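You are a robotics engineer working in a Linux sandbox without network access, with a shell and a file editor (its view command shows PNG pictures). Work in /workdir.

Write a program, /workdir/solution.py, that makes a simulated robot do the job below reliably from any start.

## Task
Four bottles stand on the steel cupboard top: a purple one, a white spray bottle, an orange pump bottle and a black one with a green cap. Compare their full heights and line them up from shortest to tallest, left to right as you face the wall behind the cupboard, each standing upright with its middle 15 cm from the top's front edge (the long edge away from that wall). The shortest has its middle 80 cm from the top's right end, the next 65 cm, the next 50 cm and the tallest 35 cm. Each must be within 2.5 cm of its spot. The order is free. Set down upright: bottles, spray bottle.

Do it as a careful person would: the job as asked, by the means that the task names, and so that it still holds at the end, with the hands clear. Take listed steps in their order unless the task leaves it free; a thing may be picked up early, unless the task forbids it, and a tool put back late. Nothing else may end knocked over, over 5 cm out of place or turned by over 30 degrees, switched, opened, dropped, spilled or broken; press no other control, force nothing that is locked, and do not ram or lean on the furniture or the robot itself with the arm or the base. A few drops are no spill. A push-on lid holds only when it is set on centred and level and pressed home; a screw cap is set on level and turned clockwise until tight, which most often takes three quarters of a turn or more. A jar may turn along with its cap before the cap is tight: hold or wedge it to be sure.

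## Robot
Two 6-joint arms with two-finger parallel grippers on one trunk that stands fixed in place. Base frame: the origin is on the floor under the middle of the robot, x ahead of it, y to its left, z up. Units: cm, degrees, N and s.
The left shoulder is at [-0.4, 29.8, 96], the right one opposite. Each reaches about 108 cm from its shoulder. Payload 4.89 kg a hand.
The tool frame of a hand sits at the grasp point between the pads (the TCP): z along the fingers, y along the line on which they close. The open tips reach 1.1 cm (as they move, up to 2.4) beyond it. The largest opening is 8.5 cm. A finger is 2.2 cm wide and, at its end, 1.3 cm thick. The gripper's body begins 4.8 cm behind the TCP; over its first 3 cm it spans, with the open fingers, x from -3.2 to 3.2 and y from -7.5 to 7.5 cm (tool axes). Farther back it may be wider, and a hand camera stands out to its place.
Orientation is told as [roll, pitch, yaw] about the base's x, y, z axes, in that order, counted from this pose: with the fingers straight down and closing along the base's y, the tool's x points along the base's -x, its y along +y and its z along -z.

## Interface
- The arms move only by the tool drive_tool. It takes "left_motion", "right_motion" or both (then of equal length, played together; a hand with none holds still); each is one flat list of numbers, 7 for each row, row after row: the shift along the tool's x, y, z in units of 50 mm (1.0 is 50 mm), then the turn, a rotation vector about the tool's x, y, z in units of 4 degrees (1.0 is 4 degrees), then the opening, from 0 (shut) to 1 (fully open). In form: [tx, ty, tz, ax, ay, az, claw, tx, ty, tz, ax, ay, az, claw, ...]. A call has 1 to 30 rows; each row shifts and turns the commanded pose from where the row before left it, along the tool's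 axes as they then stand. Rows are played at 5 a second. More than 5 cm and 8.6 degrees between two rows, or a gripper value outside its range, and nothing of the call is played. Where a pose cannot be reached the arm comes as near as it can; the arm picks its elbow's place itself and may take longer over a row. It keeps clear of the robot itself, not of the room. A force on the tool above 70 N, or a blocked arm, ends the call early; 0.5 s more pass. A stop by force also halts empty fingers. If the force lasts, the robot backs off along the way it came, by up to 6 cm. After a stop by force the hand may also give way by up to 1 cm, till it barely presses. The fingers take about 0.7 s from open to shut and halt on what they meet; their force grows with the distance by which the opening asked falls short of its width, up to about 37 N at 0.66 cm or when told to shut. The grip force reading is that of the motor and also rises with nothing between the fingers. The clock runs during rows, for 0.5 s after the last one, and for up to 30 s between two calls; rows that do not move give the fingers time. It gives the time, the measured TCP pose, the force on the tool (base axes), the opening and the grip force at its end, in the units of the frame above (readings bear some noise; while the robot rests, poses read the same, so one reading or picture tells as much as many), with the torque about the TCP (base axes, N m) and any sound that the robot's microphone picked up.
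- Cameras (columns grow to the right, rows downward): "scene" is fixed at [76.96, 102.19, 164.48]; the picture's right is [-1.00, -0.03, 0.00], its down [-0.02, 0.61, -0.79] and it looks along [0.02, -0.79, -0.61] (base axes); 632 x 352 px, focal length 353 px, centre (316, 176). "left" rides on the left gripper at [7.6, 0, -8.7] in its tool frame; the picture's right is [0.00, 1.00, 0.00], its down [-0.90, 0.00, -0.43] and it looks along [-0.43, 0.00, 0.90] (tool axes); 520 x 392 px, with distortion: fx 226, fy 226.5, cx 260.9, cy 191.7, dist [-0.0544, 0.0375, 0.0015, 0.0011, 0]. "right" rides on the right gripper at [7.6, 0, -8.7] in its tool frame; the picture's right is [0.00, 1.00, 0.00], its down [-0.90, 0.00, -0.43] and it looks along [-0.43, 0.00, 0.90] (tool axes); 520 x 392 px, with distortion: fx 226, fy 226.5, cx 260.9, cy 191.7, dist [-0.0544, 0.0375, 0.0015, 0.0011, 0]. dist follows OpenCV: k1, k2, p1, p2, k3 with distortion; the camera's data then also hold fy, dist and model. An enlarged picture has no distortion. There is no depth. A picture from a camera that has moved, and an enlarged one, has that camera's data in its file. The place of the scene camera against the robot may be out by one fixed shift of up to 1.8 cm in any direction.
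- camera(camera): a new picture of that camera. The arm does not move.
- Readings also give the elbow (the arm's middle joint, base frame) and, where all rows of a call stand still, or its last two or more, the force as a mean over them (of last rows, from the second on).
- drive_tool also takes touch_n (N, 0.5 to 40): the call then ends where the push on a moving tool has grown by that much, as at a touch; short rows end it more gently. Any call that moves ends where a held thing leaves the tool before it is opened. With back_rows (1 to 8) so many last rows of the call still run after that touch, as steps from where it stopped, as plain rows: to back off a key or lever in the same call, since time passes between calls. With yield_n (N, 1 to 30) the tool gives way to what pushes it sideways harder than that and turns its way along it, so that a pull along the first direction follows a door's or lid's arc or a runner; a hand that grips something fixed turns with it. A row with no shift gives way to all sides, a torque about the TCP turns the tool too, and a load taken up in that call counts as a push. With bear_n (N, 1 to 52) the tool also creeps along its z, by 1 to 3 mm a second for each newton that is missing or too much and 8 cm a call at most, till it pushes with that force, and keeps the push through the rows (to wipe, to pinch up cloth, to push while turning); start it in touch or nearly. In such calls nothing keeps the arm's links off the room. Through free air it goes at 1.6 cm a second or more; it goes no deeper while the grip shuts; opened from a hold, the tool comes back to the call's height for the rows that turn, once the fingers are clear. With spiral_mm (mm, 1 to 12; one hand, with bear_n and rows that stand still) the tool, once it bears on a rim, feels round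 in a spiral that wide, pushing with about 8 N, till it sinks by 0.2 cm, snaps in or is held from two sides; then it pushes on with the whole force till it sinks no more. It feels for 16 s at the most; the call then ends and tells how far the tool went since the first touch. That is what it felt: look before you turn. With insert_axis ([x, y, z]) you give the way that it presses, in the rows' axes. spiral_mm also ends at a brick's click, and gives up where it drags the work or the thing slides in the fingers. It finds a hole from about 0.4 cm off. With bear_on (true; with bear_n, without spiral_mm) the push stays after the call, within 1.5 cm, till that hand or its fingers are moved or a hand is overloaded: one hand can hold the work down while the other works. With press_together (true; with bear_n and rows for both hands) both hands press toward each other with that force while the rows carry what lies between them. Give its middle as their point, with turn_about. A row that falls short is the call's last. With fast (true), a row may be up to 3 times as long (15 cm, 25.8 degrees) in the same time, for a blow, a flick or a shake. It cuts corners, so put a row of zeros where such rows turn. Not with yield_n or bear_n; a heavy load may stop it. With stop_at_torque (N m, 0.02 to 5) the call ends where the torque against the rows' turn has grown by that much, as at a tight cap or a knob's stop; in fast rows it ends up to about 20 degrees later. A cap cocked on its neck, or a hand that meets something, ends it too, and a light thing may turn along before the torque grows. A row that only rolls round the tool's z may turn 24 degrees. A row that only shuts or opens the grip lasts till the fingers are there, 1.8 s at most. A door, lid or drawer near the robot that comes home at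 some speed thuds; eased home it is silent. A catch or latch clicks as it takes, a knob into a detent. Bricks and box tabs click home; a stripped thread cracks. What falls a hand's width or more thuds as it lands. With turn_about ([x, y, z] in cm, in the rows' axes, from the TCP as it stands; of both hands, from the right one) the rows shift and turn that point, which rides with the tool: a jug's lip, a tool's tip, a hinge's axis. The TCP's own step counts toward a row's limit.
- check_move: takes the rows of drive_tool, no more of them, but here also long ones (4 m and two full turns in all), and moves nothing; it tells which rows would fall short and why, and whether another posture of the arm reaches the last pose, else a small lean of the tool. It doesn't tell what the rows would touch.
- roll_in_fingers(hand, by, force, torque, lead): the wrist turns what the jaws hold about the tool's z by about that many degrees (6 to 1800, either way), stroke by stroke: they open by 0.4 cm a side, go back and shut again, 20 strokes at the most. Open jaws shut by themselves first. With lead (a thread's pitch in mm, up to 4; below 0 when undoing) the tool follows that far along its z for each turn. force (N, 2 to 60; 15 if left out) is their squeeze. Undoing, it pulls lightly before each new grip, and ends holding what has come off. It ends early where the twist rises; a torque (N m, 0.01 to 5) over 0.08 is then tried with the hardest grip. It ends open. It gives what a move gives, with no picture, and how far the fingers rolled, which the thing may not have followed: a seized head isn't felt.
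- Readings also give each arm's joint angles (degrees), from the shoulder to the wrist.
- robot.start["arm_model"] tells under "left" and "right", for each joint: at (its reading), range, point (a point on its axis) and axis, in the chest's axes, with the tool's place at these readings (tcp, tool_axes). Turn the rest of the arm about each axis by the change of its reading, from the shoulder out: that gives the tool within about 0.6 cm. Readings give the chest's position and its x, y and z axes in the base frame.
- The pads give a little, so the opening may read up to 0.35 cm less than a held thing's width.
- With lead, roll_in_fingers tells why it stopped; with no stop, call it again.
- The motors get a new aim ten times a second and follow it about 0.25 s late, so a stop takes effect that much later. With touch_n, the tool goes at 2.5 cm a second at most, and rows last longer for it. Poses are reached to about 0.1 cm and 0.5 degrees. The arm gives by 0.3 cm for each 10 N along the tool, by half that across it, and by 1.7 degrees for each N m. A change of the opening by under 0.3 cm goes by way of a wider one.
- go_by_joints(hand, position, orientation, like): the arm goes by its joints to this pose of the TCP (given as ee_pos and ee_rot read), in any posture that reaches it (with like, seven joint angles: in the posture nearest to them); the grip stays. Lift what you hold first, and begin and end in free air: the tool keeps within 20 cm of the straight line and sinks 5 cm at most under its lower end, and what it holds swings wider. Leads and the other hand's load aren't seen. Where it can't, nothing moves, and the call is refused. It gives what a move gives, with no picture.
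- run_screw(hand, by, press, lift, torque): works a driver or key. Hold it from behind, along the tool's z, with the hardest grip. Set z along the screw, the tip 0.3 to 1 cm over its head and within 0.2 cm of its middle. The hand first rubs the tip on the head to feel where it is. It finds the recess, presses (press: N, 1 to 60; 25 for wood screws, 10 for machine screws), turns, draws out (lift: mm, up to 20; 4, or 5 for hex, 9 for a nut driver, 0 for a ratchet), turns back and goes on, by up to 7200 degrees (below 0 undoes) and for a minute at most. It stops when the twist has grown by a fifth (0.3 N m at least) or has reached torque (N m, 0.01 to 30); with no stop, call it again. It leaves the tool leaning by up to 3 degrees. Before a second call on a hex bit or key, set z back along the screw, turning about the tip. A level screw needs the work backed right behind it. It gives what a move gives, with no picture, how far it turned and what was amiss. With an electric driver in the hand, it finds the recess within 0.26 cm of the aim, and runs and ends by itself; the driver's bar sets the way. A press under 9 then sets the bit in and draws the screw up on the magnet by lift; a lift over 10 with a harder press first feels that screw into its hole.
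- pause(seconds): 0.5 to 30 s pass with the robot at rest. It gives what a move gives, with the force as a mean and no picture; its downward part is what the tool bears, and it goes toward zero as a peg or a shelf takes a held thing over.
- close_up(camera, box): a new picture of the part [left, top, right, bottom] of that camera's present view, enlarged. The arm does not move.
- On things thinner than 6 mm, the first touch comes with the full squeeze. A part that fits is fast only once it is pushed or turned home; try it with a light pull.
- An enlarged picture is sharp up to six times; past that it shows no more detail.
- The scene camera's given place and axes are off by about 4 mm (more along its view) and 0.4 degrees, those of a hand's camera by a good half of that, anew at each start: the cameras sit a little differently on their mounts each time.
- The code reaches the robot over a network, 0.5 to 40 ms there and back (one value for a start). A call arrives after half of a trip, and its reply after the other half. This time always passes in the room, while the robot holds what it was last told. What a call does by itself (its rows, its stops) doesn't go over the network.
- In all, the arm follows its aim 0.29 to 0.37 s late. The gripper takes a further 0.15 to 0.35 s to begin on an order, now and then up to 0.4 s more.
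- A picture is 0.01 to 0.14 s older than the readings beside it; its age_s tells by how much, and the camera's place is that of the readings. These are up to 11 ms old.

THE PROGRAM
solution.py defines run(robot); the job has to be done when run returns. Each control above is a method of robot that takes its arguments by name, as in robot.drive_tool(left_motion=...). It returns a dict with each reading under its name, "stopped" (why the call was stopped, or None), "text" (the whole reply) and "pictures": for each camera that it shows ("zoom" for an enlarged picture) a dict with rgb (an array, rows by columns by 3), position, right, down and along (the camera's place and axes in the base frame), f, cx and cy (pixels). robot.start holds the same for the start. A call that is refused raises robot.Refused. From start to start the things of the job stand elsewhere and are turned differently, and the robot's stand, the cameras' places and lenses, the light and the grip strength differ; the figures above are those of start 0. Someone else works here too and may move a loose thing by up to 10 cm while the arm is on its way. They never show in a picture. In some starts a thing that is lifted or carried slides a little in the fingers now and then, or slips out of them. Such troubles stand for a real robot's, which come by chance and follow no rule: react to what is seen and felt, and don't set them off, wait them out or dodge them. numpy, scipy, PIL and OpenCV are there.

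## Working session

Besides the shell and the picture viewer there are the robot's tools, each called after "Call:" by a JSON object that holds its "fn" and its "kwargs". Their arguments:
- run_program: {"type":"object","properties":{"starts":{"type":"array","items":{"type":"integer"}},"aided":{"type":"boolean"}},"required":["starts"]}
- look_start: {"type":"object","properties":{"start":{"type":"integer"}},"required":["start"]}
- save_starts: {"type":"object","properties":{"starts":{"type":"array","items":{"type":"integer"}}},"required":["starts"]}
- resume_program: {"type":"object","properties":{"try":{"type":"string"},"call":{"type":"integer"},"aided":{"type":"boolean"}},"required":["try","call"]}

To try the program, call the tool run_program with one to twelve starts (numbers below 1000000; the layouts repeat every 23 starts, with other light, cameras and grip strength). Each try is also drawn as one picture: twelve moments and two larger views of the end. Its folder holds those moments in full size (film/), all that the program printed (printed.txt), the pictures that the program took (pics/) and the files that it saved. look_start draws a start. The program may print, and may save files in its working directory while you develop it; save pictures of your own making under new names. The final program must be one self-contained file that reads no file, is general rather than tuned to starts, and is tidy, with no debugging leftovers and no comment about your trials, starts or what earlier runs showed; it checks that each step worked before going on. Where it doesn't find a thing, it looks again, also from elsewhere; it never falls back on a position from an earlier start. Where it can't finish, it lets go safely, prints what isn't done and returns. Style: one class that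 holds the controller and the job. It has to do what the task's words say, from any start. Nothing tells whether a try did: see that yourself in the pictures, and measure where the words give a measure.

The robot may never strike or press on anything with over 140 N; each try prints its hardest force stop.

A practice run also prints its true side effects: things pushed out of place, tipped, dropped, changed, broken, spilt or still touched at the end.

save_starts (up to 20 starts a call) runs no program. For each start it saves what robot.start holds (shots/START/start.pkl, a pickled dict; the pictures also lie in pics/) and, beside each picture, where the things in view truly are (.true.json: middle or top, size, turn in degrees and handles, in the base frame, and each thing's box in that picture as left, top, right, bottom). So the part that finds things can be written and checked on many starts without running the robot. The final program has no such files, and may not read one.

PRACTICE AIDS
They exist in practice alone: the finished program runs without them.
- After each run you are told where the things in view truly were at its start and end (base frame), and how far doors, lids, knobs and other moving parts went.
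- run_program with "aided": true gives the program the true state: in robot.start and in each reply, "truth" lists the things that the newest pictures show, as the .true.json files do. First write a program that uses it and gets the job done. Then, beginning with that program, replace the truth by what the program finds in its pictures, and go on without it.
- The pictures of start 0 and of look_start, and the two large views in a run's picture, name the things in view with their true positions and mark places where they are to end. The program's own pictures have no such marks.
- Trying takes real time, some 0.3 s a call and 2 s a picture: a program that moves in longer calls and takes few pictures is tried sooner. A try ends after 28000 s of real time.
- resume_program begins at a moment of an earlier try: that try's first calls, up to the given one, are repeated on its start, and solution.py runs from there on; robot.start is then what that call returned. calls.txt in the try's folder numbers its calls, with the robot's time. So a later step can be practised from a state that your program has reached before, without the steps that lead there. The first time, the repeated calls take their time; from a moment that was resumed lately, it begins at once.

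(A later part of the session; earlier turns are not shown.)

```bash
cd /workdir; for d in runs/011_*; do echo == $d; grep -E -B1 -A7 '!!!' $d/printed.txt | grep -v '^ *$' | sed -E 's/ err \[[^]]*\]//; s/  +/ /g; s/: the force on the tool.*//' | cut -c1-190; done
```

```text
== runs/011_start11
== runs/011_start12
== runs/011_start13
== runs/011_start14
 lift t=238.3 tcp [90.32, -38.42, 98.47] F [-0.5, 0.1, -2.5] T [-0.02, -0.03, 0.03] gap 7.65 34.7 | rel [-0.1 0. ] foot 92.1 hang 6.4 tilt 0 yaw 90.0 
 !!! SLID pump 1.4 tilt 0 None
 slid t=239.8 tcp [90.32, -38.41, 98.45] F [0.0, 0.7, -2.5] T [0.0, -0.01, -0.05] gap 7.65 34.9 | rel [-0.1 0. ] foot 92.1 hang 6.4 tilt 0 yaw 90.0 
 landed t=242.2 tcp [90.26, -38.44, 96.37] F [0.5, 0.7, -2.5] T [0.0, -0.03, 0.0] gap 7.65 35.0 | rel [-0.1 -0.1] foot 90.0 hang 6.4 tilt 0 yaw 90.0 stopped in row 9 (right hand)
 opened t=244.8 tcp [90.26, -38.44, 96.37] F [-0.1, -0.7, -0.1] T [0.01, 0.02, 0.03] gap 8.51 0.0 | rel [-0.1 0. ] foot 90.0 hang 6.4 tilt 0 yaw 90.0 
 reshut t=249.8 tcp [90.16, -38.43, 94.98] F [-0.7, 0.2, -0.3] T [-0.05, 0.01, 0.0] gap 7.72 36.4 | rel [0. 0.] foot 90.0 hang 5.0 tilt 0 yaw 90.0 
 lift t=251.9 tcp [90.25, -38.29, 98.55] F [-0.3, 0.5, -2.3] T [-0.01, 0.0, -0.02] gap 7.66 34.8 | rel [-0. -0.] foot 92.3 hang 6.2 tilt 0 yaw 90.0 
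 !!! SLID pump 1.2 tilt 0 None
 slid t=253.4 tcp [90.25, -38.29, 98.54] F [0.8, 1.3, -2.0] T [0.0, 0.0, -0.02] gap 7.66 35.0 | rel [-0. -0.] foot 92.2 hang 6.3 tilt 0 yaw 90.0 
 landed t=255.8 tcp [90.25, -38.37, 96.3] F [-1.2, 0.0, -2.3] T [0.07, 0.02, -0.01] gap 7.66 35.2 | rel [-0. -0.] foot 90.0 hang 6.3 tilt 0 yaw 90.0 stopped in row 9 (right hand)
 opened t=258.4 tcp [90.25, -38.29, 96.3] F [-0.6, -0.4, 0.0] T [-0.01, 0.02, 0.01] gap 8.51 0.0 | rel [-0. -0.] foot 90.0 hang 6.3 tilt 0 yaw 90.0 
 reshut t=263.5 tcp [90.17, -38.36, 95.08] F [-0.2, 0.4, -0.8] T [0.0, -0.01, 0.03] gap 7.71 36.3 | rel [ 0. -0.] foot 90.0 hang 5.1 tilt 0 yaw 89.0 
 lift t=265.6 tcp [90.15, -38.26, 98.46] F [0.1, -0.3, -2.6] T [0.01, 0.0, 0.01] gap 7.71 36.6 | rel [ 0. -0.] foot 93.4 hang 5.1 tilt 0 yaw 89.0 
 carry t=270.1 tcp [81.27, -35.54, 98.51] F [-0.5, -0.3, -2.3] T [-0.01, 0.0, -0.02] gap 7.71 36.5 | rel [0. 0.] foot 93.4 hang 5.1 tilt 1 yaw 89.0 
 carry t=274.5 tcp [72.39, -32.45, 98.5] F [-0.3, -0.2, -2.8] T [0.01, 0.02, 0.04] gap 7.71 36.0 | rel [ 0.1 -0. ] foot 93.4 hang 5.1 tilt 1 yaw 89.0 
== runs/011_start15
== runs/011_start16
 lift t=112.7 tcp [96.14, 29.95, 112.31] F [-1.3, 0.2, -7.7] T [-0.06, -0.03, 0.01] gap 3.16 30.7 | rel [-0.1 0.2] foot 92.3 hang 20.0 tilt 3 yaw 87.0 
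 !!! SLID spray 1.2 tilt 3 None
 slid t=114.2 tcp [96.14, 29.96, 112.3] F [-0.1, -0.5, -7.5] T [-0.06, 0.0, 0.0] gap 3.16 30.5 | rel [-0.1 0.1] foot 92.3 hang 20.0 tilt 3 yaw 87.0 
 landed t=116.8 tcp [96.11, 30.0, 109.89] F [0.5, 1.3, -3.7] T [0.01, -0.12, -0.01] gap 3.16 30.6 | rel [-0.2 0.1] foot 89.9 hang 20.0 tilt 3 yaw 87.0 stopped in row 10 (left hand)
 opened t=119.8 tcp [96.12, 30.01, 109.82] F [-0.5, 0.1, -5.8] T [-0.06, -0.02, 0.0] gap 3.89 0.0 | rel [-0.2 0.4] foot 89.9 hang 19.9 tilt 2 yaw 87.0 
 lowered t=122.8 tcp [95.99, 30.06, 108.89] F [0.7, 2.1, 0.5] T [0.0, 0.05, 0.0] gap 3.95 1.3 | rel [-0.3 0.3] foot 89.9 hang 19.0 tilt 1 yaw 87.0 
 reshut t=125.5 tcp [95.71, 30.41, 108.86] F [0.0, 2.1, 2.8] T [0.07, -0.04, 0.0] gap 3.04 31.3 | rel [-0.2 -0.1] foot 89.9 hang 19.0 tilt 2 yaw 87.0 
 lift t=127.6 tcp [95.75, 30.44, 112.25] F [0.4, -0.3, -7.5] T [0.0, -0.02, -0.04] gap 3.04 30.8 | rel [-0.2 -0.1] foot 93.4 hang 18.8 tilt 2 yaw 88.0 
 carry t=133.0 tcp [84.15, 31.58, 112.3] F [0.0, -0.9, -7.5] T [-0.03, 0.0, 0.02] gap 3.04 31.2 | rel [-0.2 -0.1] foot 93.4 hang 18.9 tilt 1 yaw 87.0 
--
 carry t=160.5 tcp [66.0, -7.47, 112.66] F [0.2, -0.9, 0.1] T [0.0, 0.01, 0.03] gap 3.04 0.0 | rel [ 3.6 -0.1] foot 90.0 hang 22.7 tilt 6 yaw 89.0 stopped in row 6 (left hand)
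 !!! SLID spray 3.9 tilt 6 stopped in row 6 (left hand)
 slid t=162.1 tcp [66.0, -7.44, 112.35] F [-0.3, -0.1, 0.0] T [0.01, 0.03, -0.02] gap 0.0 22.8 | rel [ 3.4 -0.3] foot 89.9 hang 22.4 tilt 5 yaw 89.0 
 opened t=165.1 tcp [65.98, -7.43, 112.34] F [-0.4, 0.4, 0.8] T [0.0, 0.01, 0.04] gap 3.86 0.0 | rel [ 3.2 -0.3] foot 89.9 hang 22.4 tilt 4 yaw 88.0 
 lowered t=169.3 tcp [66.15, -7.38, 108.82] F [0.6, -1.2, -0.1] T [0.01, -0.01, -0.05] gap 3.86 0.1 | rel [ 2.1 -0.3] foot 90.0 hang 18.8 tilt 0 yaw 88.0 
 reshut t=172.6 tcp [68.4, -7.46, 108.78] F [-0.1, 0.6, 0.8] T [-0.03, 0.0, 0.02] gap 3.04 30.6 | rel [-0.1 -0.2] foot 90.0 hang 18.8 tilt 0 yaw 88.0 
 lift t=174.7 tcp [68.31, -7.63, 112.29] F [-0.5, 0.1, -7.3] T [0.0, 0.01, -0.03] gap 3.04 31.6 | rel [-0.1 -0.2] foot 93.5 hang 18.8 tilt 0 yaw 88.0 
 carry t=178.5 tcp [66.2, -14.97, 112.16] F [0.4, -0.2, -7.7] T [0.02, -0.02, 0.02] gap 3.04 30.8 | rel [-0.1 -0.2] foot 93.4 hang 18.8 tilt 0 yaw 89.0 
 carry t=184.5 tcp [74.08, -25.13, 112.33] F [0.2, 0.2, -7.7] T [0.02, -0.01, -0.02] gap 3.04 30.6 | rel [-0.1 -0.3] foot 93.6 hang 18.7 tilt 0 yaw 89.0 
--
 lift t=289.6 tcp [98.76, -8.28, 111.74] F [-0.4, -0.5, -4.8] T [0.0, 0.02, 0.01] gap 2.97 31.0 | rel [0. 0.2] foot 90.8 hang 20.9 tilt 1 yaw -66.0 
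 !!! SLID black 2.6 tilt 1 None
 slid t=291.1 tcp [98.77, -8.27, 111.77] F [0.0, 0.1, -5.3] T [-0.02, -0.03, 0.01] gap 2.97 31.1 | rel [0.1 0.2] foot 90.8 hang 21.0 tilt 1 yaw -66.0 
 landed t=292.8 tcp [98.86, -8.26, 110.91] F [-0.3, 0.9, -2.8] T [0.0, 0.01, -0.03] gap 2.97 30.9 | rel [0. 0.2] foot 90.0 hang 20.9 tilt 1 yaw -66.0 stopped in row 5 (left hand)
 opened t=295.6 tcp [98.85, -8.25, 110.96] F [0.1, 0.1, 0.3] T [0.04, -0.01, 0.0] gap 7.52 0.0 | rel [0.2 0.3] foot 90.0 hang 21.0 tilt 0 yaw -66.0 
 reshut t=300.6 tcp [99.05, -7.93, 108.39] F [-0.5, 0.5, 0.2] T [-0.05, 0.0, 0.01] gap 3.04 30.6 | rel [-0. 0.] foot 90.0 hang 18.4 tilt 0 yaw -66.0 
 lift t=302.8 tcp [98.98, -7.92, 111.74] F [0.5, -0.3, -5.2] T [-0.02, 0.06, 0.03] gap 3.04 30.8 | rel [-0.1 0. ] foot 93.3 hang 18.4 tilt 0 yaw -66.0 
 carry t=308.4 tcp [88.35, -2.24, 111.86] F [-0.9, 0.0, -5.0] T [0.03, -0.02, 0.01] gap 3.04 30.4 | rel [-0. 0.] foot 93.4 hang 18.5 tilt 0 yaw -66.0 
 carry t=314.1 tcp [77.77, 3.73, 111.64] F [0.2, 0.5, -4.9] T [-0.01, 0.0, 0.01] gap 3.04 31.2 | rel [-0.1 0.1] foot 93.2 hang 18.4 tilt 0 yaw -66.0 
== runs/011_start2
 lift t=137.3 tcp [89.06, 8.37, 112.2] F [0.5, 0.0, -8.4] T [-0.01, 0.01, -0.01] gap 3.23 23.1 | rel [-0.1 -0.2] foot 90.6 hang 21.6 tilt 0 yaw 90.0 
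 !!! SLID spray 2.8 tilt 0 None
 slid t=138.9 tcp [89.05, 8.37, 112.21] F [0.5, -0.2, -8.1] T [0.02, 0.02, 0.01] gap 3.23 23.1 | rel [-0. -0.2] foot 90.6 hang 21.6 tilt 0 yaw 90.0 
 landed t=140.5 tcp [89.04, 8.44, 111.56] F [-1.1, 0.9, -5.6] T [0.01, 0.05, 0.03] gap 3.23 23.0 | rel [-0. -0.2] foot 90.0 hang 21.6 tilt 0 yaw 90.0 stopped in row 5 (right hand)
 opened t=143.3 tcp [89.0, 8.4, 111.52] F [0.5, -0.6, -3.9] T [-0.06, 0.0, -0.01] gap 3.82 0.1 | rel [ 0. -0.1] foot 90.0 hang 21.5 tilt 0 yaw 90.0 
 lowered t=147.2 tcp [89.05, 8.38, 108.84] F [0.3, -0.5, 0.2] T [-0.02, 0.02, 0.0] gap 3.93 0.0 | rel [-0. -0.1] foot 90.0 hang 18.8 tilt 0 yaw 90.0 
 reshut t=149.8 tcp [89.0, 8.31, 108.88] F [-1.0, 1.1, 1.2] T [0.0, 0.0, 0.03] gap 3.1 22.7 | rel [ 0. -0.2] foot 90.0 hang 18.9 tilt 1 yaw 90.0 
 lift t=151.8 tcp [88.94, 8.31, 112.3] F [-0.2, 0.8, -8.0] T [0.0, -0.03, -0.02] gap 3.1 22.4 | rel [-0. -0.2] foot 93.4 hang 18.9 tilt 1 yaw 89.0 
 carry t=156.6 tcp [81.95, 1.33, 112.3] F [-0.2, -0.3, -8.8] T [0.0, -0.01, -0.01] gap 3.1 22.8 | rel [ 0. -0.2] foot 93.4 hang 18.9 tilt 1 yaw 89.0 
== runs/011_start3
 carry t=59.9 tcp [86.49, -18.5, 98.58] F [0.8, 0.0, 1.2] T [0.01, -0.02, 0.02] gap 7.48 0.0 | rel [-0.3 0.1] foot 90.0 hang 8.6 tilt 0 yaw 88.0 stopped in row 5 (left hand)
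 !!! SLID pump 3.6 tilt 0 stopped in row 5 (left hand)
 slid t=61.5 tcp [86.55, -18.53, 98.78] F [0.6, -0.9, 4.7] T [0.2, -0.1, -0.04] gap 6.92 24.9 | rel [-0.3 0.3] foot 90.0 hang 8.8 tilt 1 yaw 92.0 
 opened t=64.5 tcp [86.56, -18.54, 98.77] F [0.1, 0.0, -0.7] T [0.01, -0.02, 0.02] gap 8.49 0.1 | rel [-0.4 0.2] foot 90.0 hang 8.8 tilt 0 yaw 92.0 
 reshut t=70.5 tcp [86.17, -18.3, 95.03] F [0.8, -0.1, -0.1] T [0.01, -0.03, 0.0] gap 7.32 26.8 | rel [-0.1 0. ] foot 90.0 hang 5.0 tilt 0 yaw 92.0 
 lift t=72.6 tcp [86.3, -18.25, 98.43] F [0.4, -0.4, -3.3] T [-0.02, 0.01, 0.01] gap 7.32 26.6 | rel [0. 0.1] foot 93.4 hang 5.0 tilt 0 yaw 92.0 
 carry t=76.1 tcp [80.8, -14.0, 98.42] F [0.5, -0.1, -2.2] T [0.01, 0.0, -0.01] gap 7.32 26.4 | rel [0. 0.] foot 93.4 hang 5.0 tilt 0 yaw 92.0 
 carry t=80.7 tcp [73.26, -8.02, 98.43] F [0.4, 0.3, -3.3] T [0.0, 0.02, 0.0] gap 7.32 26.8 | rel [-0.1 0. ] foot 93.4 hang 5.0 tilt 0 yaw 92.0 
 carry t=85.2 tcp [71.87, 1.26, 98.49] F [1.3, 0.0, -2.8] T [0.01, 0.0, 0.0] gap 7.32 26.6 | rel [-0.1 0. ] foot 93.5 hang 5.0 tilt 0 yaw 92.0 
--
 carry t=144.8 tcp [70.77, -20.44, 111.97] F [0.4, 0.5, 0.0] T [-0.01, 0.02, 0.01] gap 3.19 0.0 | rel [0.2 0.7] foot 90.0 hang 22.0 tilt 0 yaw -64.0 stopped in row 12 (right hand)
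 !!! SLID black 3.7 tilt 0 stopped in row 12 (right hand)
 slid t=146.3 tcp [70.8, -20.46, 111.84] F [-0.6, -0.7, -0.4] T [-0.03, 0.01, 0.0] gap 0.0 22.2 | rel [0.2 0.8] foot 90.0 hang 21.8 tilt 0 yaw -64.0 
 opened t=149.3 tcp [70.8, -20.46, 111.84] F [0.2, -0.9, 0.5] T [-0.01, -0.02, 0.02] gap 7.54 0.0 | rel [0.2 0.8] foot 90.0 hang 21.8 tilt 0 yaw -64.0 
 reshut t=154.8 tcp [71.03, -19.68, 108.4] F [0.3, 1.2, 3.4] T [-0.04, -0.01, 0.0] gap 3.03 26.4 | rel [-0. -0.] foot 90.0 hang 18.4 tilt 0 yaw -64.0 
 lift t=156.9 tcp [71.02, -19.74, 111.73] F [0.0, 0.9, -5.1] T [-0.02, -0.01, 0.02] gap 3.03 26.5 | rel [-0. 0.] foot 93.3 hang 18.4 tilt 0 yaw -64.0 
 carry t=158.6 tcp [70.69, -17.69, 111.81] F [-0.3, -0.1, -6.0] T [-0.04, 0.0, 0.0] gap 3.03 26.8 | rel [-0.1 -0. ] foot 93.4 hang 18.4 tilt 0 yaw -64.0 
 carry t=161.5 tcp [70.3, -12.94, 111.83] F [0.3, -0.6, 0.1] T [0.0, 0.0, -0.01] gap 3.09 0.0 | rel [0.3 0.1] foot 90.0 hang 21.8 tilt 0 yaw -66.0 stopped in row 7 (right hand)
 !!! SLID black 3.5 tilt 0 stopped in row 7 (right hand)
 slid t=163.0 tcp [70.3, -12.95, 111.81] F [-0.2, 0.1, -0.2] T [-0.03, 0.03, -0.02] gap 0.02 21.4 | rel [0.3 0.1] foot 90.0 hang 21.8 tilt 0 yaw -66.0 
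 opened t=166.0 tcp [70.3, -12.95, 111.81] F [0.6, 1.4, -0.1] T [-0.03, 0.04, 0.02] gap 7.58 0.1 | rel [0.3 0.1] foot 90.0 hang 21.8 tilt 0 yaw -66.0 
 reshut t=172.3 tcp [70.62, -12.82, 108.19] F [-0.4, -0.2, -0.1] T [-0.04, 0.01, 0.0] gap 3.05 26.5 | rel [-0. 0.] foot 90.0 hang 18.2 tilt 0 yaw -66.0 
 lift t=174.5 tcp [70.6, -12.87, 111.89] F [1.1, 0.3, -5.1] T [0.0, 0.02, 0.01] gap 3.05 26.7 | rel [0. 0.1] foot 93.7 hang 18.2 tilt 0 yaw -66.0 
 carry t=178.0 tcp [69.85, -6.32, 111.83] F [0.7, 0.3, -4.8] T [0.0, 0.03, -0.02] gap 3.05 26.7 | rel [-0. 0.] foot 93.6 hang 18.2 tilt 0 yaw -65.0 
 carry t=183.3 tcp [69.02, 4.95, 111.8] F [0.1, 0.5, -5.6] T [0.04, 0.01, -0.01] gap 3.05 27.2 | rel [-0. 0.] foot 93.6 hang 18.2 tilt 0 yaw -65.0 
 down t=186.6 tcp [69.01, 4.98, 108.2] F [0.5, 0.8, -2.6] T [0.04, -0.03, -0.01] gap 3.05 26.6 | rel [-0. 0.] foot 90.0 hang 18.2 tilt 0 yaw -66.0 stopped in row 14 (right hand)
--
 carry t=291.3 tcp [95.59, -9.26, 112.51] F [-0.2, 0.4, -4.8] T [-0.15, 0.09, 0.02] gap 3.16 0.4 | rel [3.3 1.7] foot 89.7 hang 22.8 tilt 8 yaw 96.0 stopped in row 12 (right hand)
 !!! SLID spray 4.0 tilt 8 stopped in row 12 (right hand)
 slid t=292.9 tcp [95.49, -9.25, 112.4] F [0.1, 0.1, -0.2] T [0.0, 0.01, -0.01] gap 0.01 21.9 | rel [2.8 3.2] foot 90.0 hang 22.4 tilt 0 yaw 105.0 
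 opened t=295.9 tcp [95.47, -9.26, 112.4] F [-1.3, -0.4, -0.2] T [0.01, 0.03, 0.02] gap 3.86 0.1 | rel [3.2 3.4] foot 90.0 hang 22.4 tilt 2 yaw 105.0 
 lowered t=300.0 tcp [95.48, -9.3, 108.91] F [-1.2, 0.2, 0.2] T [0.03, 0.05, 0.03] gap 3.86 0.1 | rel [3.1 3.4] foot 90.0 hang 18.9 tilt 2 yaw 105.0 
 reshut t=304.2 tcp [98.6, -5.98, 108.8] F [-0.4, 0.8, -0.4] T [-0.01, 0.03, -0.02] gap 0.01 22.5 | rel [6.5 2.5] foot 89.7 hang 19.1 tilt 38 yaw 101.0 
 lift t=306.2 tcp [98.58, -5.92, 112.3] F [0.4, -0.2, 0.1] T [0.06, 0.03, -0.04] gap 0.01 21.3 | rel [6.6 2.5] foot 89.5 hang 22.8 tilt 39 yaw 97.0 
 !!! SLID spray 4.0 tilt 39 None
 slid t=307.8 tcp [98.59, -5.94, 112.29] F [-0.5, -0.4, 0.0] T [0.03, 0.0, 0.01] gap 0.01 22.0 | rel [6.6 2.5] foot 89.5 hang 22.8 tilt 39 yaw 97.0 
 opened t=310.6 tcp [98.59, -5.94, 112.3] F [0.2, 0.2, -0.6] T [0.02, -0.04, -0.01] gap 3.88 0.0 | rel [6.6 2.5] foot 89.5 hang 22.8 tilt 39 yaw 97.0 
 !!! FELL
SUMMARY [('pump', [0.0, 0.0, 2.0], 0), ('black', [0.0, 0.1, 0.0], 0), ('purple', [-0.1, -37.9, -1.0], 0), ('spray', [36.2, 21.6, 7.0], 39)]
== runs/011_start5
 lift t=172.7 tcp [82.52, -17.44, 112.3] F [0.4, 0.2, -7.5] T [-0.01, -0.05, 0.01] gap 2.95 19.5 | rel [-0.2 -0.3] foot 92.4 hang 19.9 tilt 3 yaw 90.0 
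 !!! SLID spray 1.1 tilt 3 None
 slid t=174.3 tcp [82.51, -17.44, 112.29] F [0.6, 0.0, -7.2] T [0.02, -0.04, -0.04] gap 2.95 20.0 | rel [-0.2 -0.3] foot 92.4 hang 19.9 tilt 3 yaw 90.0 
 landed t=176.9 tcp [82.53, -17.49, 109.8] F [0.5, -0.1, -3.7] T [0.01, -0.14, 0.02] gap 2.95 19.9 | rel [-0.2 -0.3] foot 89.9 hang 19.9 tilt 3 yaw 90.0 stopped in row 10 (right hand)
 opened t=179.8 tcp [82.53, -17.47, 109.77] F [-0.2, 1.3, -1.6] T [0.06, -0.03, 0.02] gap 3.87 0.0 | rel [-0.2 -0.6] foot 89.9 hang 19.9 tilt 3 yaw 90.0 
 lowered t=182.9 tcp [82.49, -17.47, 108.81] F [-0.2, 0.0, 0.2] T [0.02, -0.01, 0.0] gap 3.87 0.0 | rel [-0.7 -0.4] foot 90.0 hang 18.8 tilt 0 yaw 93.0 
 reshut t=185.8 tcp [81.73, -17.87, 108.86] F [-1.2, 2.4, 1.6] T [0.04, 0.01, 0.0] gap 3.08 19.4 | rel [ 0.2 -0.2] foot 90.0 hang 18.9 tilt 1 yaw 93.0 
 lift t=188.0 tcp [81.92, -17.93, 112.21] F [-0.2, -0.6, -7.4] T [-0.02, 0.02, 0.01] gap 3.08 19.6 | rel [ 0.2 -0.2] foot 93.3 hang 18.9 tilt 1 yaw 93.0 
 carry t=194.0 tcp [68.97, -20.04, 112.25] F [-0.4, 0.7, -7.3] T [-0.03, 0.05, 0.01] gap 3.08 19.5 | rel [ 0.1 -0.2] foot 93.4 hang 18.8 tilt 1 yaw 93.0 
--
 carry t=237.1 tcp [95.67, -33.2, 112.45] F [0.5, -0.2, -0.4] T [0.06, 0.04, 0.03] gap 3.09 0.1 | rel [ 0. -0.3] foot 90.0 hang 22.5 tilt 0 yaw 55.0 stopped in row 6 (right hand)
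 !!! SLID black 3.6 tilt 0 stopped in row 6 (right hand)
 slid t=238.7 tcp [95.68, -33.21, 112.42] F [-0.9, -0.2, -0.3] T [0.04, 0.03, 0.01] gap 0.02 14.7 | rel [ 0. -0.3] foot 90.0 hang 22.4 tilt 0 yaw 55.0 
 opened t=242.1 tcp [95.68, -33.2, 112.42] F [0.7, -0.8, 0.4] T [-0.03, 0.0, 0.02] gap 7.5 0.1 | rel [ 0. -0.3] foot 90.0 hang 22.4 tilt 0 yaw 55.0 
 reshut t=247.8 tcp [95.73, -33.54, 108.86] F [-0.2, 1.9, 0.8] T [0.01, -0.01, -0.01] gap 3.1 19.9 | rel [-0. 0.] foot 90.0 hang 18.9 tilt 0 yaw 55.0 
 lift t=250.0 tcp [95.78, -33.55, 112.35] F [0.0, -0.6, -4.8] T [0.03, 0.0, -0.01] gap 3.1 19.9 | rel [-0.1 0. ] foot 93.4 hang 18.9 tilt 0 yaw 55.0 
 carry t=251.6 tcp [95.67, -34.71, 112.3] F [0.1, 0.6, -5.7] T [0.02, 0.0, 0.0] gap 3.1 20.5 | rel [-0.1 0. ] foot 93.4 hang 18.9 tilt 0 yaw 50.0 
 carry t=255.4 tcp [95.62, -34.73, 112.47] F [-0.1, 0.5, -5.5] T [0.03, -0.02, -0.01] gap 3.1 19.5 | rel [-0.1 0. ] foot 93.5 hang 19.0 tilt 1 yaw 20.0 
 carry t=259.9 tcp [95.6, -25.69, 112.36] F [-0.3, -0.1, -5.8] T [-0.04, 0.02, 0.01] gap 3.1 20.1 | rel [-0.1 0.1] foot 93.4 hang 19.0 tilt 1 yaw 20.0 
== runs/011_start6
== runs/011_start7
== runs/011_start8
```

```bash
cd /workdir && ls && cat src/a_head.py src/b_move.py
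```

```text
devlib.py
ex1.py
ex2.py
ex3.py
lg.py
mkexp.sh
mont.py
pics
plantest.py
rect.py
runs
shots
show.py
solution.py
src
start0
v
"""Line up four bottles on the cupboard top, from shortest to tallest.

Lengths are in cm and angles in degrees, in the base frame.
A hand's pose is (x, y, z, tilt, yaw, gap): the fingers point tilt below the horizon and close sideways.
A thing's place is (x, y, yaw); at yaw 0 its broad side faces the robot and its nozzle points right.
"""
import heapq
import itertools

import cv2
import numpy as np
from scipy import optimize, sparse
from scipy.sparse.csgraph import dijkstra
from scipy.spatial.transform import Rotation

SPOTS_FROM_RIGHT = (80.0, 65.0, 50.0, 35.0)
SPOT_FROM_FRONT = 15.0

SIDE = {"left": 1.0, "right": -1.0}
OPEN = 8.5
LIFT = 3.5
TRAVEL_HEIGHT = 40.0
GRID = 3.0
YAWS = np.arange(-50.0, 51.0, 10.0)

# hull: upright prisms (height, from, to, radius) round a stretch of the broad axis, for keeping clear.
# grips: tilt of the hand -> height of the TCP.  neck: width between the shut fingers.
# gap, dip: opening on the way in, and how much lower the fingers pass (under a trigger).
# nozzle: the angles between hand and nozzle at which the fingers stay off the pump or trigger.
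THINGS = {
    "pump": dict(
        hull=[(9.5, -1.4, 1.4, 2.6), (16.6, -2.8, 0.0, 1.6)],
        grips={38: 5.0}, neck=7.8, gap=OPEN, dip=0.0, nozzle=(55, 125)),
    "black": dict(
        hull=[(15.5, 0.0, 0.0, 3.7), (19.5, 0.0, 0.0, 2.0)],
        grips={32: 18.3, 45: 18.6, 58: 18.9, 20: 18.1}, neck=3.1, gap=7.5, dip=0.0, nozzle=(0, 180)),
    "purple": dict(
        hull=[(19.5, -1.8, 1.8, 2.3), (23.4, 0.0, 0.0, 1.8)],
        grips={32: 21.5, 45: 21.8, 58: 22.1, 20: 21.3}, neck=3.5, gap=7.5, dip=0.0, nozzle=(0, 180)),
    "spray": dict(
        hull=[(14.5, -2.4, 2.4, 2.9), (27.1, -4.2, 2.6, 1.6)],
        grips={3: 18.8, 12: 18.9, 22: 19.1}, neck=2.8, gap=6.4, dip=1.1, nozzle=(59, 106)),
    "sponge": dict(
        hull=[(3.5, -2.0, 2.0, 4.0)]),
}
BOTTLES = [name for name, thing in THINGS.items() if "grips" in thing]


class BottleRow:
    """The controller and the job."""

    def __init__(self, robot):
        self.robot = robot
        self.state = dict(robot.start)
        self.links = {hand: self.read_links(hand) for hand in SIDE}
        self.aim, self.pose = {}, {}
        for hand in SIDE:
            self.take_measured_pose(hand, OPEN)
        self.top = robot.start["chest position"][2] - 6.0
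        self.corner = self.inward = self.leftward = self.length = None
        self.places, self.goals, self.cache, self.barred = {}, {}, {}, set()

    # ---------------------------------------------------------------- moving

    def call(self, control, **arguments):
        reply = getattr(self.robot, control)(**arguments)
        self.state.update(reply)
        return reply

    def measured(self, hand):
        turn = Rotation.from_euler("xyz", self.state[hand + "_ee_rot"], degrees=True)
        return np.array(self.state[hand + "_ee_pos"], float), turn.as_matrix() * [-1.0, 1.0, -1.0]

    def take_measured_pose(self, hand, gap):
        position, axes = self.aim[hand] = self.measured(hand)
        yaw = np.arctan2(-axes[0, 1], axes[1, 1])
        tilt = np.arctan2(-axes[2, 2], axes[0, 2] * np.cos(yaw) + axes[1, 2] * np.sin(yaw))
        self.pose[hand] = np.array([*position, np.degrees(tilt), np.degrees(yaw), gap])

    def rows(self, hand, poses):
        """The rows that lead from the commanded pose through the poses."""
        position, axes = self.aim[hand]
        rows = []
        for pose, to in zip(poses, self.tool_axes(poses)):
            turn = Rotation.from_matrix(axes.T @ to).as_rotvec(degrees=True)
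            rows += [*((pose[:3] - position) @ axes / 5.0), *(turn / 4.0), np.clip(pose[5] / OPEN, 0.0, 1.0)]
            position, axes = pose[:3], to
        return {hand + "_motion": [float(value) for value in rows]}

    def move(self, hand, goal, step=3.5, **options):
        """Go straight to a pose, easing in and out, by at most step cm a row. True if it got there."""
        start = self.pose[hand]
        way = goal - start
        if np.abs(way).max() < 0.02:
            return True
        count = int(max(np.linalg.norm(way[:3]) / step, np.linalg.norm(way[3:5]) / min(6.5, 2.5 * step))) + 3
        speeds = np.minimum(np.minimum(np.arange(1, count + 1), np.arange(count, 0, -1)), 2.0)
        poses = start + np.outer(np.cumsum(speeds) / speeds.sum(), way)
        for part in np.array_split(poses, -(-count // 30)):
            reply = self.call("drive_tool", **self.rows(hand, part), **options)
            self.pose[hand], self.aim[hand] = part[-1], (part[-1, :3], self.tool_axes(part[-1]))
            position = self.measured(hand)[0]
            if reply["stopped"] and "row's line" in reply["stopped"]:
                share = (position - start[:3]) @ way[:3] / max(way[:3] @ way[:3], 1e-9)
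                self.pose[hand] = start + share * way
                self.aim[hand] = (self.pose[hand][:3], self.tool_axes(self.pose[hand]))
                return False
            if reply["stopped"] or np.linalg.norm(position - part[-1, :3]) > 1.2:
                self.take_measured_pose(hand, part[-1, 5])
                return False
        self.trim_aim(hand)
        return True

    def trim_aim(self, hand):
        """Rows are relative, so keep our copy of the commanded pose from drifting off the readings."""
        (position, axes), (real_position, real_axes) = self.aim[hand], self.measured(hand)
        turn = Rotation.from_matrix(axes.T @ real_axes) ** 0.35
        self.aim[hand] = (position + 0.35 * (real_position - position), axes @ turn.as_matrix())

    def set_gap(self, hand, gap):
        self.pose[hand] = np.append(self.pose[hand][:5], gap)
        reply = self.call("drive_tool", **{hand + "_motion": [0.0] * 6 + [gap / OPEN]})
        if reply["stopped"]:
            self.take_measured_pose(hand, gap)

    def shifted(self, hand, up=0.0, back=0.0, gap=None):
        pose = self.pose[hand].copy()
        pose[:3] += [0.0, 0.0, up] - back * self.tool_axes(pose)[:, 2]
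        pose[5] = pose[5] if gap is None else gap
        return pose

    def survey_pose(self, hand):
        return np.array([46.0, 22.0 * SIDE[hand], self.top + TRAVEL_HEIGHT, 48.0, 0.0, OPEN])

    def rest_pose(self, hand):
        return np.array([50.0, 52.0 * SIDE[hand], self.top + TRAVEL_HEIGHT + 4, 48.0, -28.0 * SIDE[hand], OPEN])
```

```bash
cd /workdir && cat src/c_arm.py src/d_plan.py
```

```text
    # ---------------------------------------------------------------- the arm's body

    @staticmethod
    def tool_axes(poses):
        """The tool's x, y and z, as columns, for one pose or many."""
        tilt, yaw = np.radians(poses[..., 3]), np.radians(poses[..., 4])
        z = np.stack([np.cos(tilt) * np.cos(yaw), np.cos(tilt) * np.sin(yaw), -np.sin(tilt)], -1)
        y = np.stack([-np.sin(yaw), np.cos(yaw), np.zeros_like(yaw)], -1)
        return np.stack([np.cross(y, z), y, z], -1)

    def read_links(self, hand):
        """The shoulder's place and the links' lengths, from the robot's model of itself."""
        model = self.robot.start["arm_model"][hand]
        point, axis = np.array(model["point"]), np.array(model["axis"])

        def apart(a, b, about):
            return np.linalg.norm(np.cross(point[b] - point[a], axis[about]))

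        return dict(shoulder=point[0] + self.robot.start["chest position"],
                    upper=apart(1, 3, 1), fore=apart(3, 4, 1), wrist=apart(5, 6, 6),
                    offset=abs((point[5] - point[0]) @ axis[1]),
                    tool=abs((model["tcp"] - point[5]) @ axis[6]))

    def arm_balls(self, hand, poses):
        """Balls (centres, radii) that cover hand and arm, and how much reach is to spare, at each pose."""
        links, axes = self.links[hand], self.tool_axes(poses)
        tcp, z = poses[:, :3], axes[:, :, 2]
        wrist = tcp - links["tool"] * z
        out = wrist - links["shoulder"]
        lean = np.arcsin(np.minimum(links["offset"] / np.hypot(out[:, 0], out[:, 1]), 1.0))
        swing = np.arctan2(out[:, 1], out[:, 0]) + SIDE[hand] * lean
        ahead = np.stack([np.cos(swing), np.sin(swing), np.zeros_like(swing)], -1)
        across = np.cross([0.0, 0.0, 1.0], ahead)
        up = np.cross(z, across)
        bend = np.linalg.norm(up, axis=1)
        up /= bend[:, None] + 1e-9
        knuckle = wrist - links["wrist"] * up
        outward = SIDE[hand] * across
        fore_end = knuckle + links["offset"] * outward
        far = np.sum((fore_end - links["shoulder"]) * ahead, 1)
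        high = fore_end[:, 2] - links["shoulder"][2]
        span = np.hypot(far, high)
        cosine = (span ** 2 + links["upper"] ** 2 - links["fore"] ** 2) / (2 * span * links["upper"])
        rise = (np.arctan2(high, far) + np.arccos(np.clip(cosine, -1, 1)))[:, None]
        elbow = links["shoulder"] + links["upper"] * (np.cos(rise) * ahead + np.sin(rise) * [0.0, 0.0, 1.0])
        spare = np.min([links["upper"] + links["fore"] - 0.5 - np.hypot(far, high + LIFT), span - 24.0,
                        far - 12.0, 30.0 * (bend - 0.5)], 0)

        balls = [(tcp + axes @ at, radius) for at, radius in (
            ((0, 0, -7.5), 3.9), ((0, 0, -11.5), 4.1), ((0, 0, -15.5), 4.2), ((0, 0, -20), 4.4),
            ((7.9, 0, -9.6), 2.4), ((5.5, 0, -11.5), 1.8), ((-4.5, 0, -9.5), 2.8))]
        half = poses[:, 5:6] / 2
        for way in (axes[:, :, 1], -axes[:, :, 1]):
            balls += [(tcp + (half + 0.6) * way + 0.9 * z, 1.4), (tcp + (half + 0.9) * way - 1.4 * z, 1.6),
                      (tcp + (0.8 * half + 2.2) * way - 3.8 * z, 2.2), (tcp + 4.8 * way - 7.0 * z, 2.6)]
        balls += [(wrist, 4.8), (wrist - 2.5 * z, 4.5), ((wrist + knuckle) / 2, 4.4), (knuckle, 4.8),
                  (knuckle - 2.5 * up, 4.5), (fore_end + 2.5 * outward, 4.5), (elbow, 6.5)]
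        balls += [(knuckle + (fore_end - knuckle) * part, 4.5) for part in (0.33, 0.66, 1.0)]
        balls += [(fore_end + (elbow - fore_end) * part, 4.6) for part in np.arange(1, 8) / 8]
        centres = np.stack([centre for centre, _ in balls], 1).astype(np.float32)
        return centres, np.float32([radius for _, radius in balls]), spare

    def distance(self, centres, radii, name, place):
        """For each set of balls, its least distance from a thing that stands at the place."""
        cos, sin = float(np.cos(np.radians(place[2]))), float(np.sin(np.radians(place[2])))
        x, y = centres[..., 0] - float(place[0]), centres[..., 1] - float(place[1])
        deep, broad = cos * x + sin * y, cos * y - sin * x
        least = np.inf
        for height, start, end, radius in THINGS[name]["hull"]:
            beside = np.hypot(deep, broad - np.clip(broad, start, end)) - radius
            above = centres[..., 2] - float(self.top + height)
            gap = np.where(above > 0, np.hypot(np.maximum(beside, 0), above), beside)
            least = np.minimum(least, (gap - radii).min(-1))
        return least

    def body(self, hand, poses, load=None):
        """The balls of the arm and of its load (name, yaw in the hand), and their room to move in."""
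        centres, radii, spare = self.arm_balls(hand, poses)
        over_top = self.from_front(centres) > -radii
        floor = np.where(over_top, centres[..., 2] - radii - self.top + 1.5, np.inf).min(1)
        other_arm = np.where(centres[..., 0] < 60, SIDE[hand] * centres[..., 1] + 42 - radii, np.inf).min(1)
        room = np.where(spare > 0, np.min([floor, other_arm, 2.5 + spare], 0), -1.0)
        if load:
            _, start, end, radius = THINGS[load[0]]["hull"][0]
            yaw = np.radians(poses[:, 4] + load[1])
            broad = np.stack([-np.sin(yaw), np.cos(yaw)], -1)
            foot = np.full((len(poses), 3, 3), self.top, np.float32)
            foot[..., :2] = poses[:, None, :2] + np.array([start, 0, end])[:, None] * broad[:, None]
            centres, radii = np.concatenate([centres, foot], 1), np.append(radii, np.float32([radius] * 3))
        return centres, radii, room

    def clearance(self, hand, poses, others, load=None):
        centres, radii, room = self.body(hand, poses, load)
        return np.min([room] + [self.distance(centres, radii, *other) for other in others.items()], 0)

    # ---------------------------------------------------------------- planning

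    def from_front(self, points):
        return (points[..., :2] - self.corner) @ self.inward

    def from_right(self, points):
        return (points[..., :2] - self.corner) @ self.leftward

    def spot(self, from_right, from_front=SPOT_FROM_FRONT):
        x, y = self.corner + from_right * self.leftward + from_front * self.inward
        return x, y, 0.0

    @staticmethod
    def sample(path, step=1.5):
        """Poses along a path of poses, evenly spaced within each leg."""
        poses = [path[0][None]]
        for a, b in zip(path, path[1:]):
            count = int(max(np.linalg.norm((b - a)[:3]), 0.4 * np.abs(b - a)[3:5].max()) / step) + 1
            poses.append(np.linspace(a, b, count + 1)[1:])
        return np.concatenate(poses)

    @staticmethod
    def risk(clearance):
        """The cost, for each cm of way, of passing something this closely."""
        return np.where(clearance > 0.2, 1.5 * np.maximum(4.0 - clearance, 0) ** 2 / np.maximum(clearance, 0.2), 1e4)

    def grip_pose(self, name, place, tilt, yaw, gap=None):
        thing = THINGS[name]
        return np.array([place[0], place[1], self.top + thing["grips"][tilt], tilt, yaw,
                         thing["neck"] if gap is None else gap])

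    def way_in(self, hand, name, place, tilt, yaw, run_up):
        """From the survey pose across at a safe height, down, and along the fingers to the bottle's neck."""
        entry = self.grip_pose(name, place, tilt, yaw, THINGS[name]["gap"])
        entry[2] -= THINGS[name]["dip"]
        standoff = entry.copy()
        standoff[:3] -= run_up * self.tool_axes(entry)[:, 2]
        above = standoff.copy()
        above[2] = max(above[2], self.top + TRAVEL_HEIGHT)
        return [self.survey_pose(hand), above, standoff, entry]

    def best_way_in(self, hand, name, place, tilt, yaw, others):
        """(cost, run-up) of the cheapest way in. A long run-up keeps the bottle in the hand camera's view."""
        ways = []
        for run_up, extra in ((22.0, 0.0), (15.0, 5.0), (9.0, 25.0)):
            key = (hand, name, place, tilt, yaw, run_up)
            if key not in self.cache:
                self.cache[key] = self.body(hand, self.sample(self.way_in(*key), 2.0))
            clearance = self.cached_clearance(key, others)
            ways.append((extra + 2.0 * self.risk(clearance).sum(), run_up))
            if ways[-1][0] < extra + 5:
                break
        return min(ways)

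    def cached_clearance(self, key, others):
        centres, radii, room = self.cache[key]
        for other in others.items():
            if (key, other) not in self.cache:
                self.cache[key, other] = self.distance(centres, radii, *other)
        return np.min([room] + [self.cache[key, other] for other in others.items()], 0)

    def grid(self, name, place):
        """Nodes (x, y, yaw) over the top through the bottle's place, and the steps between neighbours."""
        key = ("grid", name, place)
        if key not in self.cache:
            here = np.array(place[:2])
            deep, along = self.from_front(here), self.from_right(here)
            rows = np.arange(min(0, np.ceil((6 - deep) / GRID)), max(0, (42 - deep) // GRID) + 1)
            columns = np.arange(min(0, np.ceil((7 - along) / GRID)), max(0, (self.length - 7 - along) // GRID) + 1)
            row, column, yaw = np.meshgrid(rows, columns, YAWS, indexing="ij")
            points = here + GRID * (row[..., None] * self.inward + column[..., None] * self.leftward)
            index = np.arange(row.size).reshape(row.shape)
            pairs = [(index[:-1], index[1:]), (index[:, :-1], index[:, 1:]), (index[..., :-1], index[..., 1:]),
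                     (index[:-1, :-1], index[1:, 1:]), (index[:-1, 1:], index[1:, :-1])]
            lengths = [GRID, GRID, 2.0, GRID * 2 ** 0.5, GRID * 2 ** 0.5]
            self.cache[key] = (np.column_stack([points.reshape(-1, 2), yaw.ravel()]),
                               np.concatenate([a.ravel() for a, _ in pairs]),
                               np.concatenate([b.ravel() for _, b in pairs]),
                               np.concatenate([np.full(a.size, n) for (a, _), n in zip(pairs, lengths)]))
        return self.cache[key]

    def carry_ways(self, hand, name, place, tilt, yaw, others):
        """The cheapest low carry from the bottle's place to every node: (poses, costs, predecessors)."""
        nodes, a, b, lengths = self.grid(name, place)
        poses = np.tile(self.grip_pose(name, place, tilt, yaw), (len(nodes), 1))
        poses[:, [0, 1, 4]] = nodes
        key = ("carry", hand, name, place, tilt, yaw)
        if key not in self.cache:
            self.cache[key] = self.body(hand, poses, (name, place[2] - yaw))
        rate = 1.0 + self.risk(self.cached_clearance(key, others))
        graph = sparse.csr_matrix((lengths * (rate[a] + rate[b]) / 2, (a, b)), (len(nodes), len(nodes)))
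        first = np.abs(nodes - [place[0], place[1], yaw]).sum(1).argmin()
        return (poses, *dijkstra(graph, directed=False, indices=first, return_predecessors=True))

    def best_move(self, name, places, target):
        """The cheapest choice of hand, grip and carry that takes a bottle to the target, or None."""
        place, thing = places[name], THINGS[name]
        others = {other: at for other, at in places.items() if other != name}
        options = []
        for hand, (rank, tilt) in itertools.product(SIDE, enumerate(thing["grips"])):
            for yaw in YAWS:
                nozzle = abs((place[2] - 90 - yaw + 180) % 360 - 180)
                if thing["nozzle"][0] <= nozzle <= thing["nozzle"][1] and (name, hand, tilt, yaw) not in self.barred:
                    cost, run_up = self.best_way_in(hand, name, place, tilt, yaw, others)
                    options.append((cost + (30.0 if thing["dip"] else 6.0) * rank + 0.3 * abs(yaw), hand, tilt, yaw, run_up))
        straight = np.hypot(target[0] - place[0], target[1] - place[1])
        best = dict(cost=3000.0)
        for cost_in, hand, tilt, yaw, run_up in sorted(options):
            if cost_in + straight >= best["cost"]:
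                break
            endings = []
            for end_yaw in YAWS:
                cost, run_out = self.best_way_in(hand, name, target, tilt, end_yaw, others)
                turn = abs(end_yaw - yaw)
                endings.append((cost_in + cost + 0.5 * turn + 3.0 * max(turn - 20, 0), end_yaw, run_out))
            if min(endings)[0] + straight >= best["cost"]:
                continue
            poses, costs, before = self.carry_ways(hand, name, place, tilt, yaw, others)
            for cost, end_yaw, run_out in endings:
                node = np.abs(poses[:, [0, 1, 4]] - [target[0], target[1], end_yaw]).sum(1).argmin()
                end = self.grip_pose(name, target, tilt, end_yaw)
                cost += costs[node]
                if cost < best["cost"]:
                    cost += 5.0 * self.risk(self.clearance(hand, end[None], others, (name, place[2] - yaw)))[0]
                if cost < best["cost"]:
                    way = []
                    while node >= 0:
                        way.insert(0, poses[node])
                        node = before[node]
                    best = dict(cost=cost, name=name, hand=hand, tilt=tilt, yaw=yaw, run_up=run_up,
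                                target=target, run_out=run_out, carry=way + [end])
        return best if "name" in best else None

    def plan(self, pending):
        """The cheapest series of moves that takes the pending bottles to their spots.

        A bottle that is in the way may first be set aside. If no series does it all, the one that gets farthest.
        """
        self.cache = {}
        asides = [self.spot(along, deep) for along, deep in (
            (12.0, 15.0), (self.length - 12.0, 15.0), (20.0, 33.0), (self.length / 2, 36.0), (self.length - 22.0, 30.0))]
        tick = itertools.count()
        queue = [(0.0, next(tick), 0.0, dict(self.places), tuple(pending), [], None)]
        seen, farthest = set(), (len(pending), [])
        while queue and len(seen) < 60:
            _, _, cost, places, left, moves, step = heapq.heappop(queue)
            if step:
                name, target = step
                move = self.best_move(name, places, target)
                if move:
                    if target == self.goals[name]:
                        left = tuple(other for other in left if other != name)
                    cost += move["cost"] + (0.0 if name not in left else 150.0)
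                    heapq.heappush(queue, (cost + 90.0 * len(left), next(tick), cost,
                                           {**places, name: target}, left, moves + [move], None))
                continue
            if not left:
                return moves
            if tuple(sorted(places.items())) in seen:
                continue
            seen.add(tuple(sorted(places.items())))
            if len(left) < farthest[0]:
                farthest = (len(left), moves)
            for name in left:
                targets = [(self.goals[name], -60.0)]
                if places[name] == self.places[name]:
                    targets += [(aside, 250.0) for aside in asides]
                for target, extra in targets:
                    heapq.heappush(queue, (cost + 90.0 * len(left) + extra, next(tick), cost,
                                           places, left, moves, (name, target)))
        return farthest[1]

    def straighten(self, hand, way, others, load):
        """Replace runs of grid steps by straight legs wherever that is no dearer."""
        def cost(path):
            poses = self.sample(path, 1.0)
            steps = np.diff(poses, axis=0)
            lengths = np.linalg.norm(steps[:, :2], axis=1) + 0.2 * np.abs(steps[:, 4])
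            return lengths @ (1.0 + self.risk(self.clearance(hand, poses[1:], others, load)))

        path, i = [way[0]], 0
        while i < len(way) - 1:
            i = next(j for j in range(len(way) - 1, i, -1)
                     if j == i + 1 or cost([way[i], way[j]]) <= cost(way[i:j + 1]) + 0.5)
            path.append(way[i])
        return path
```

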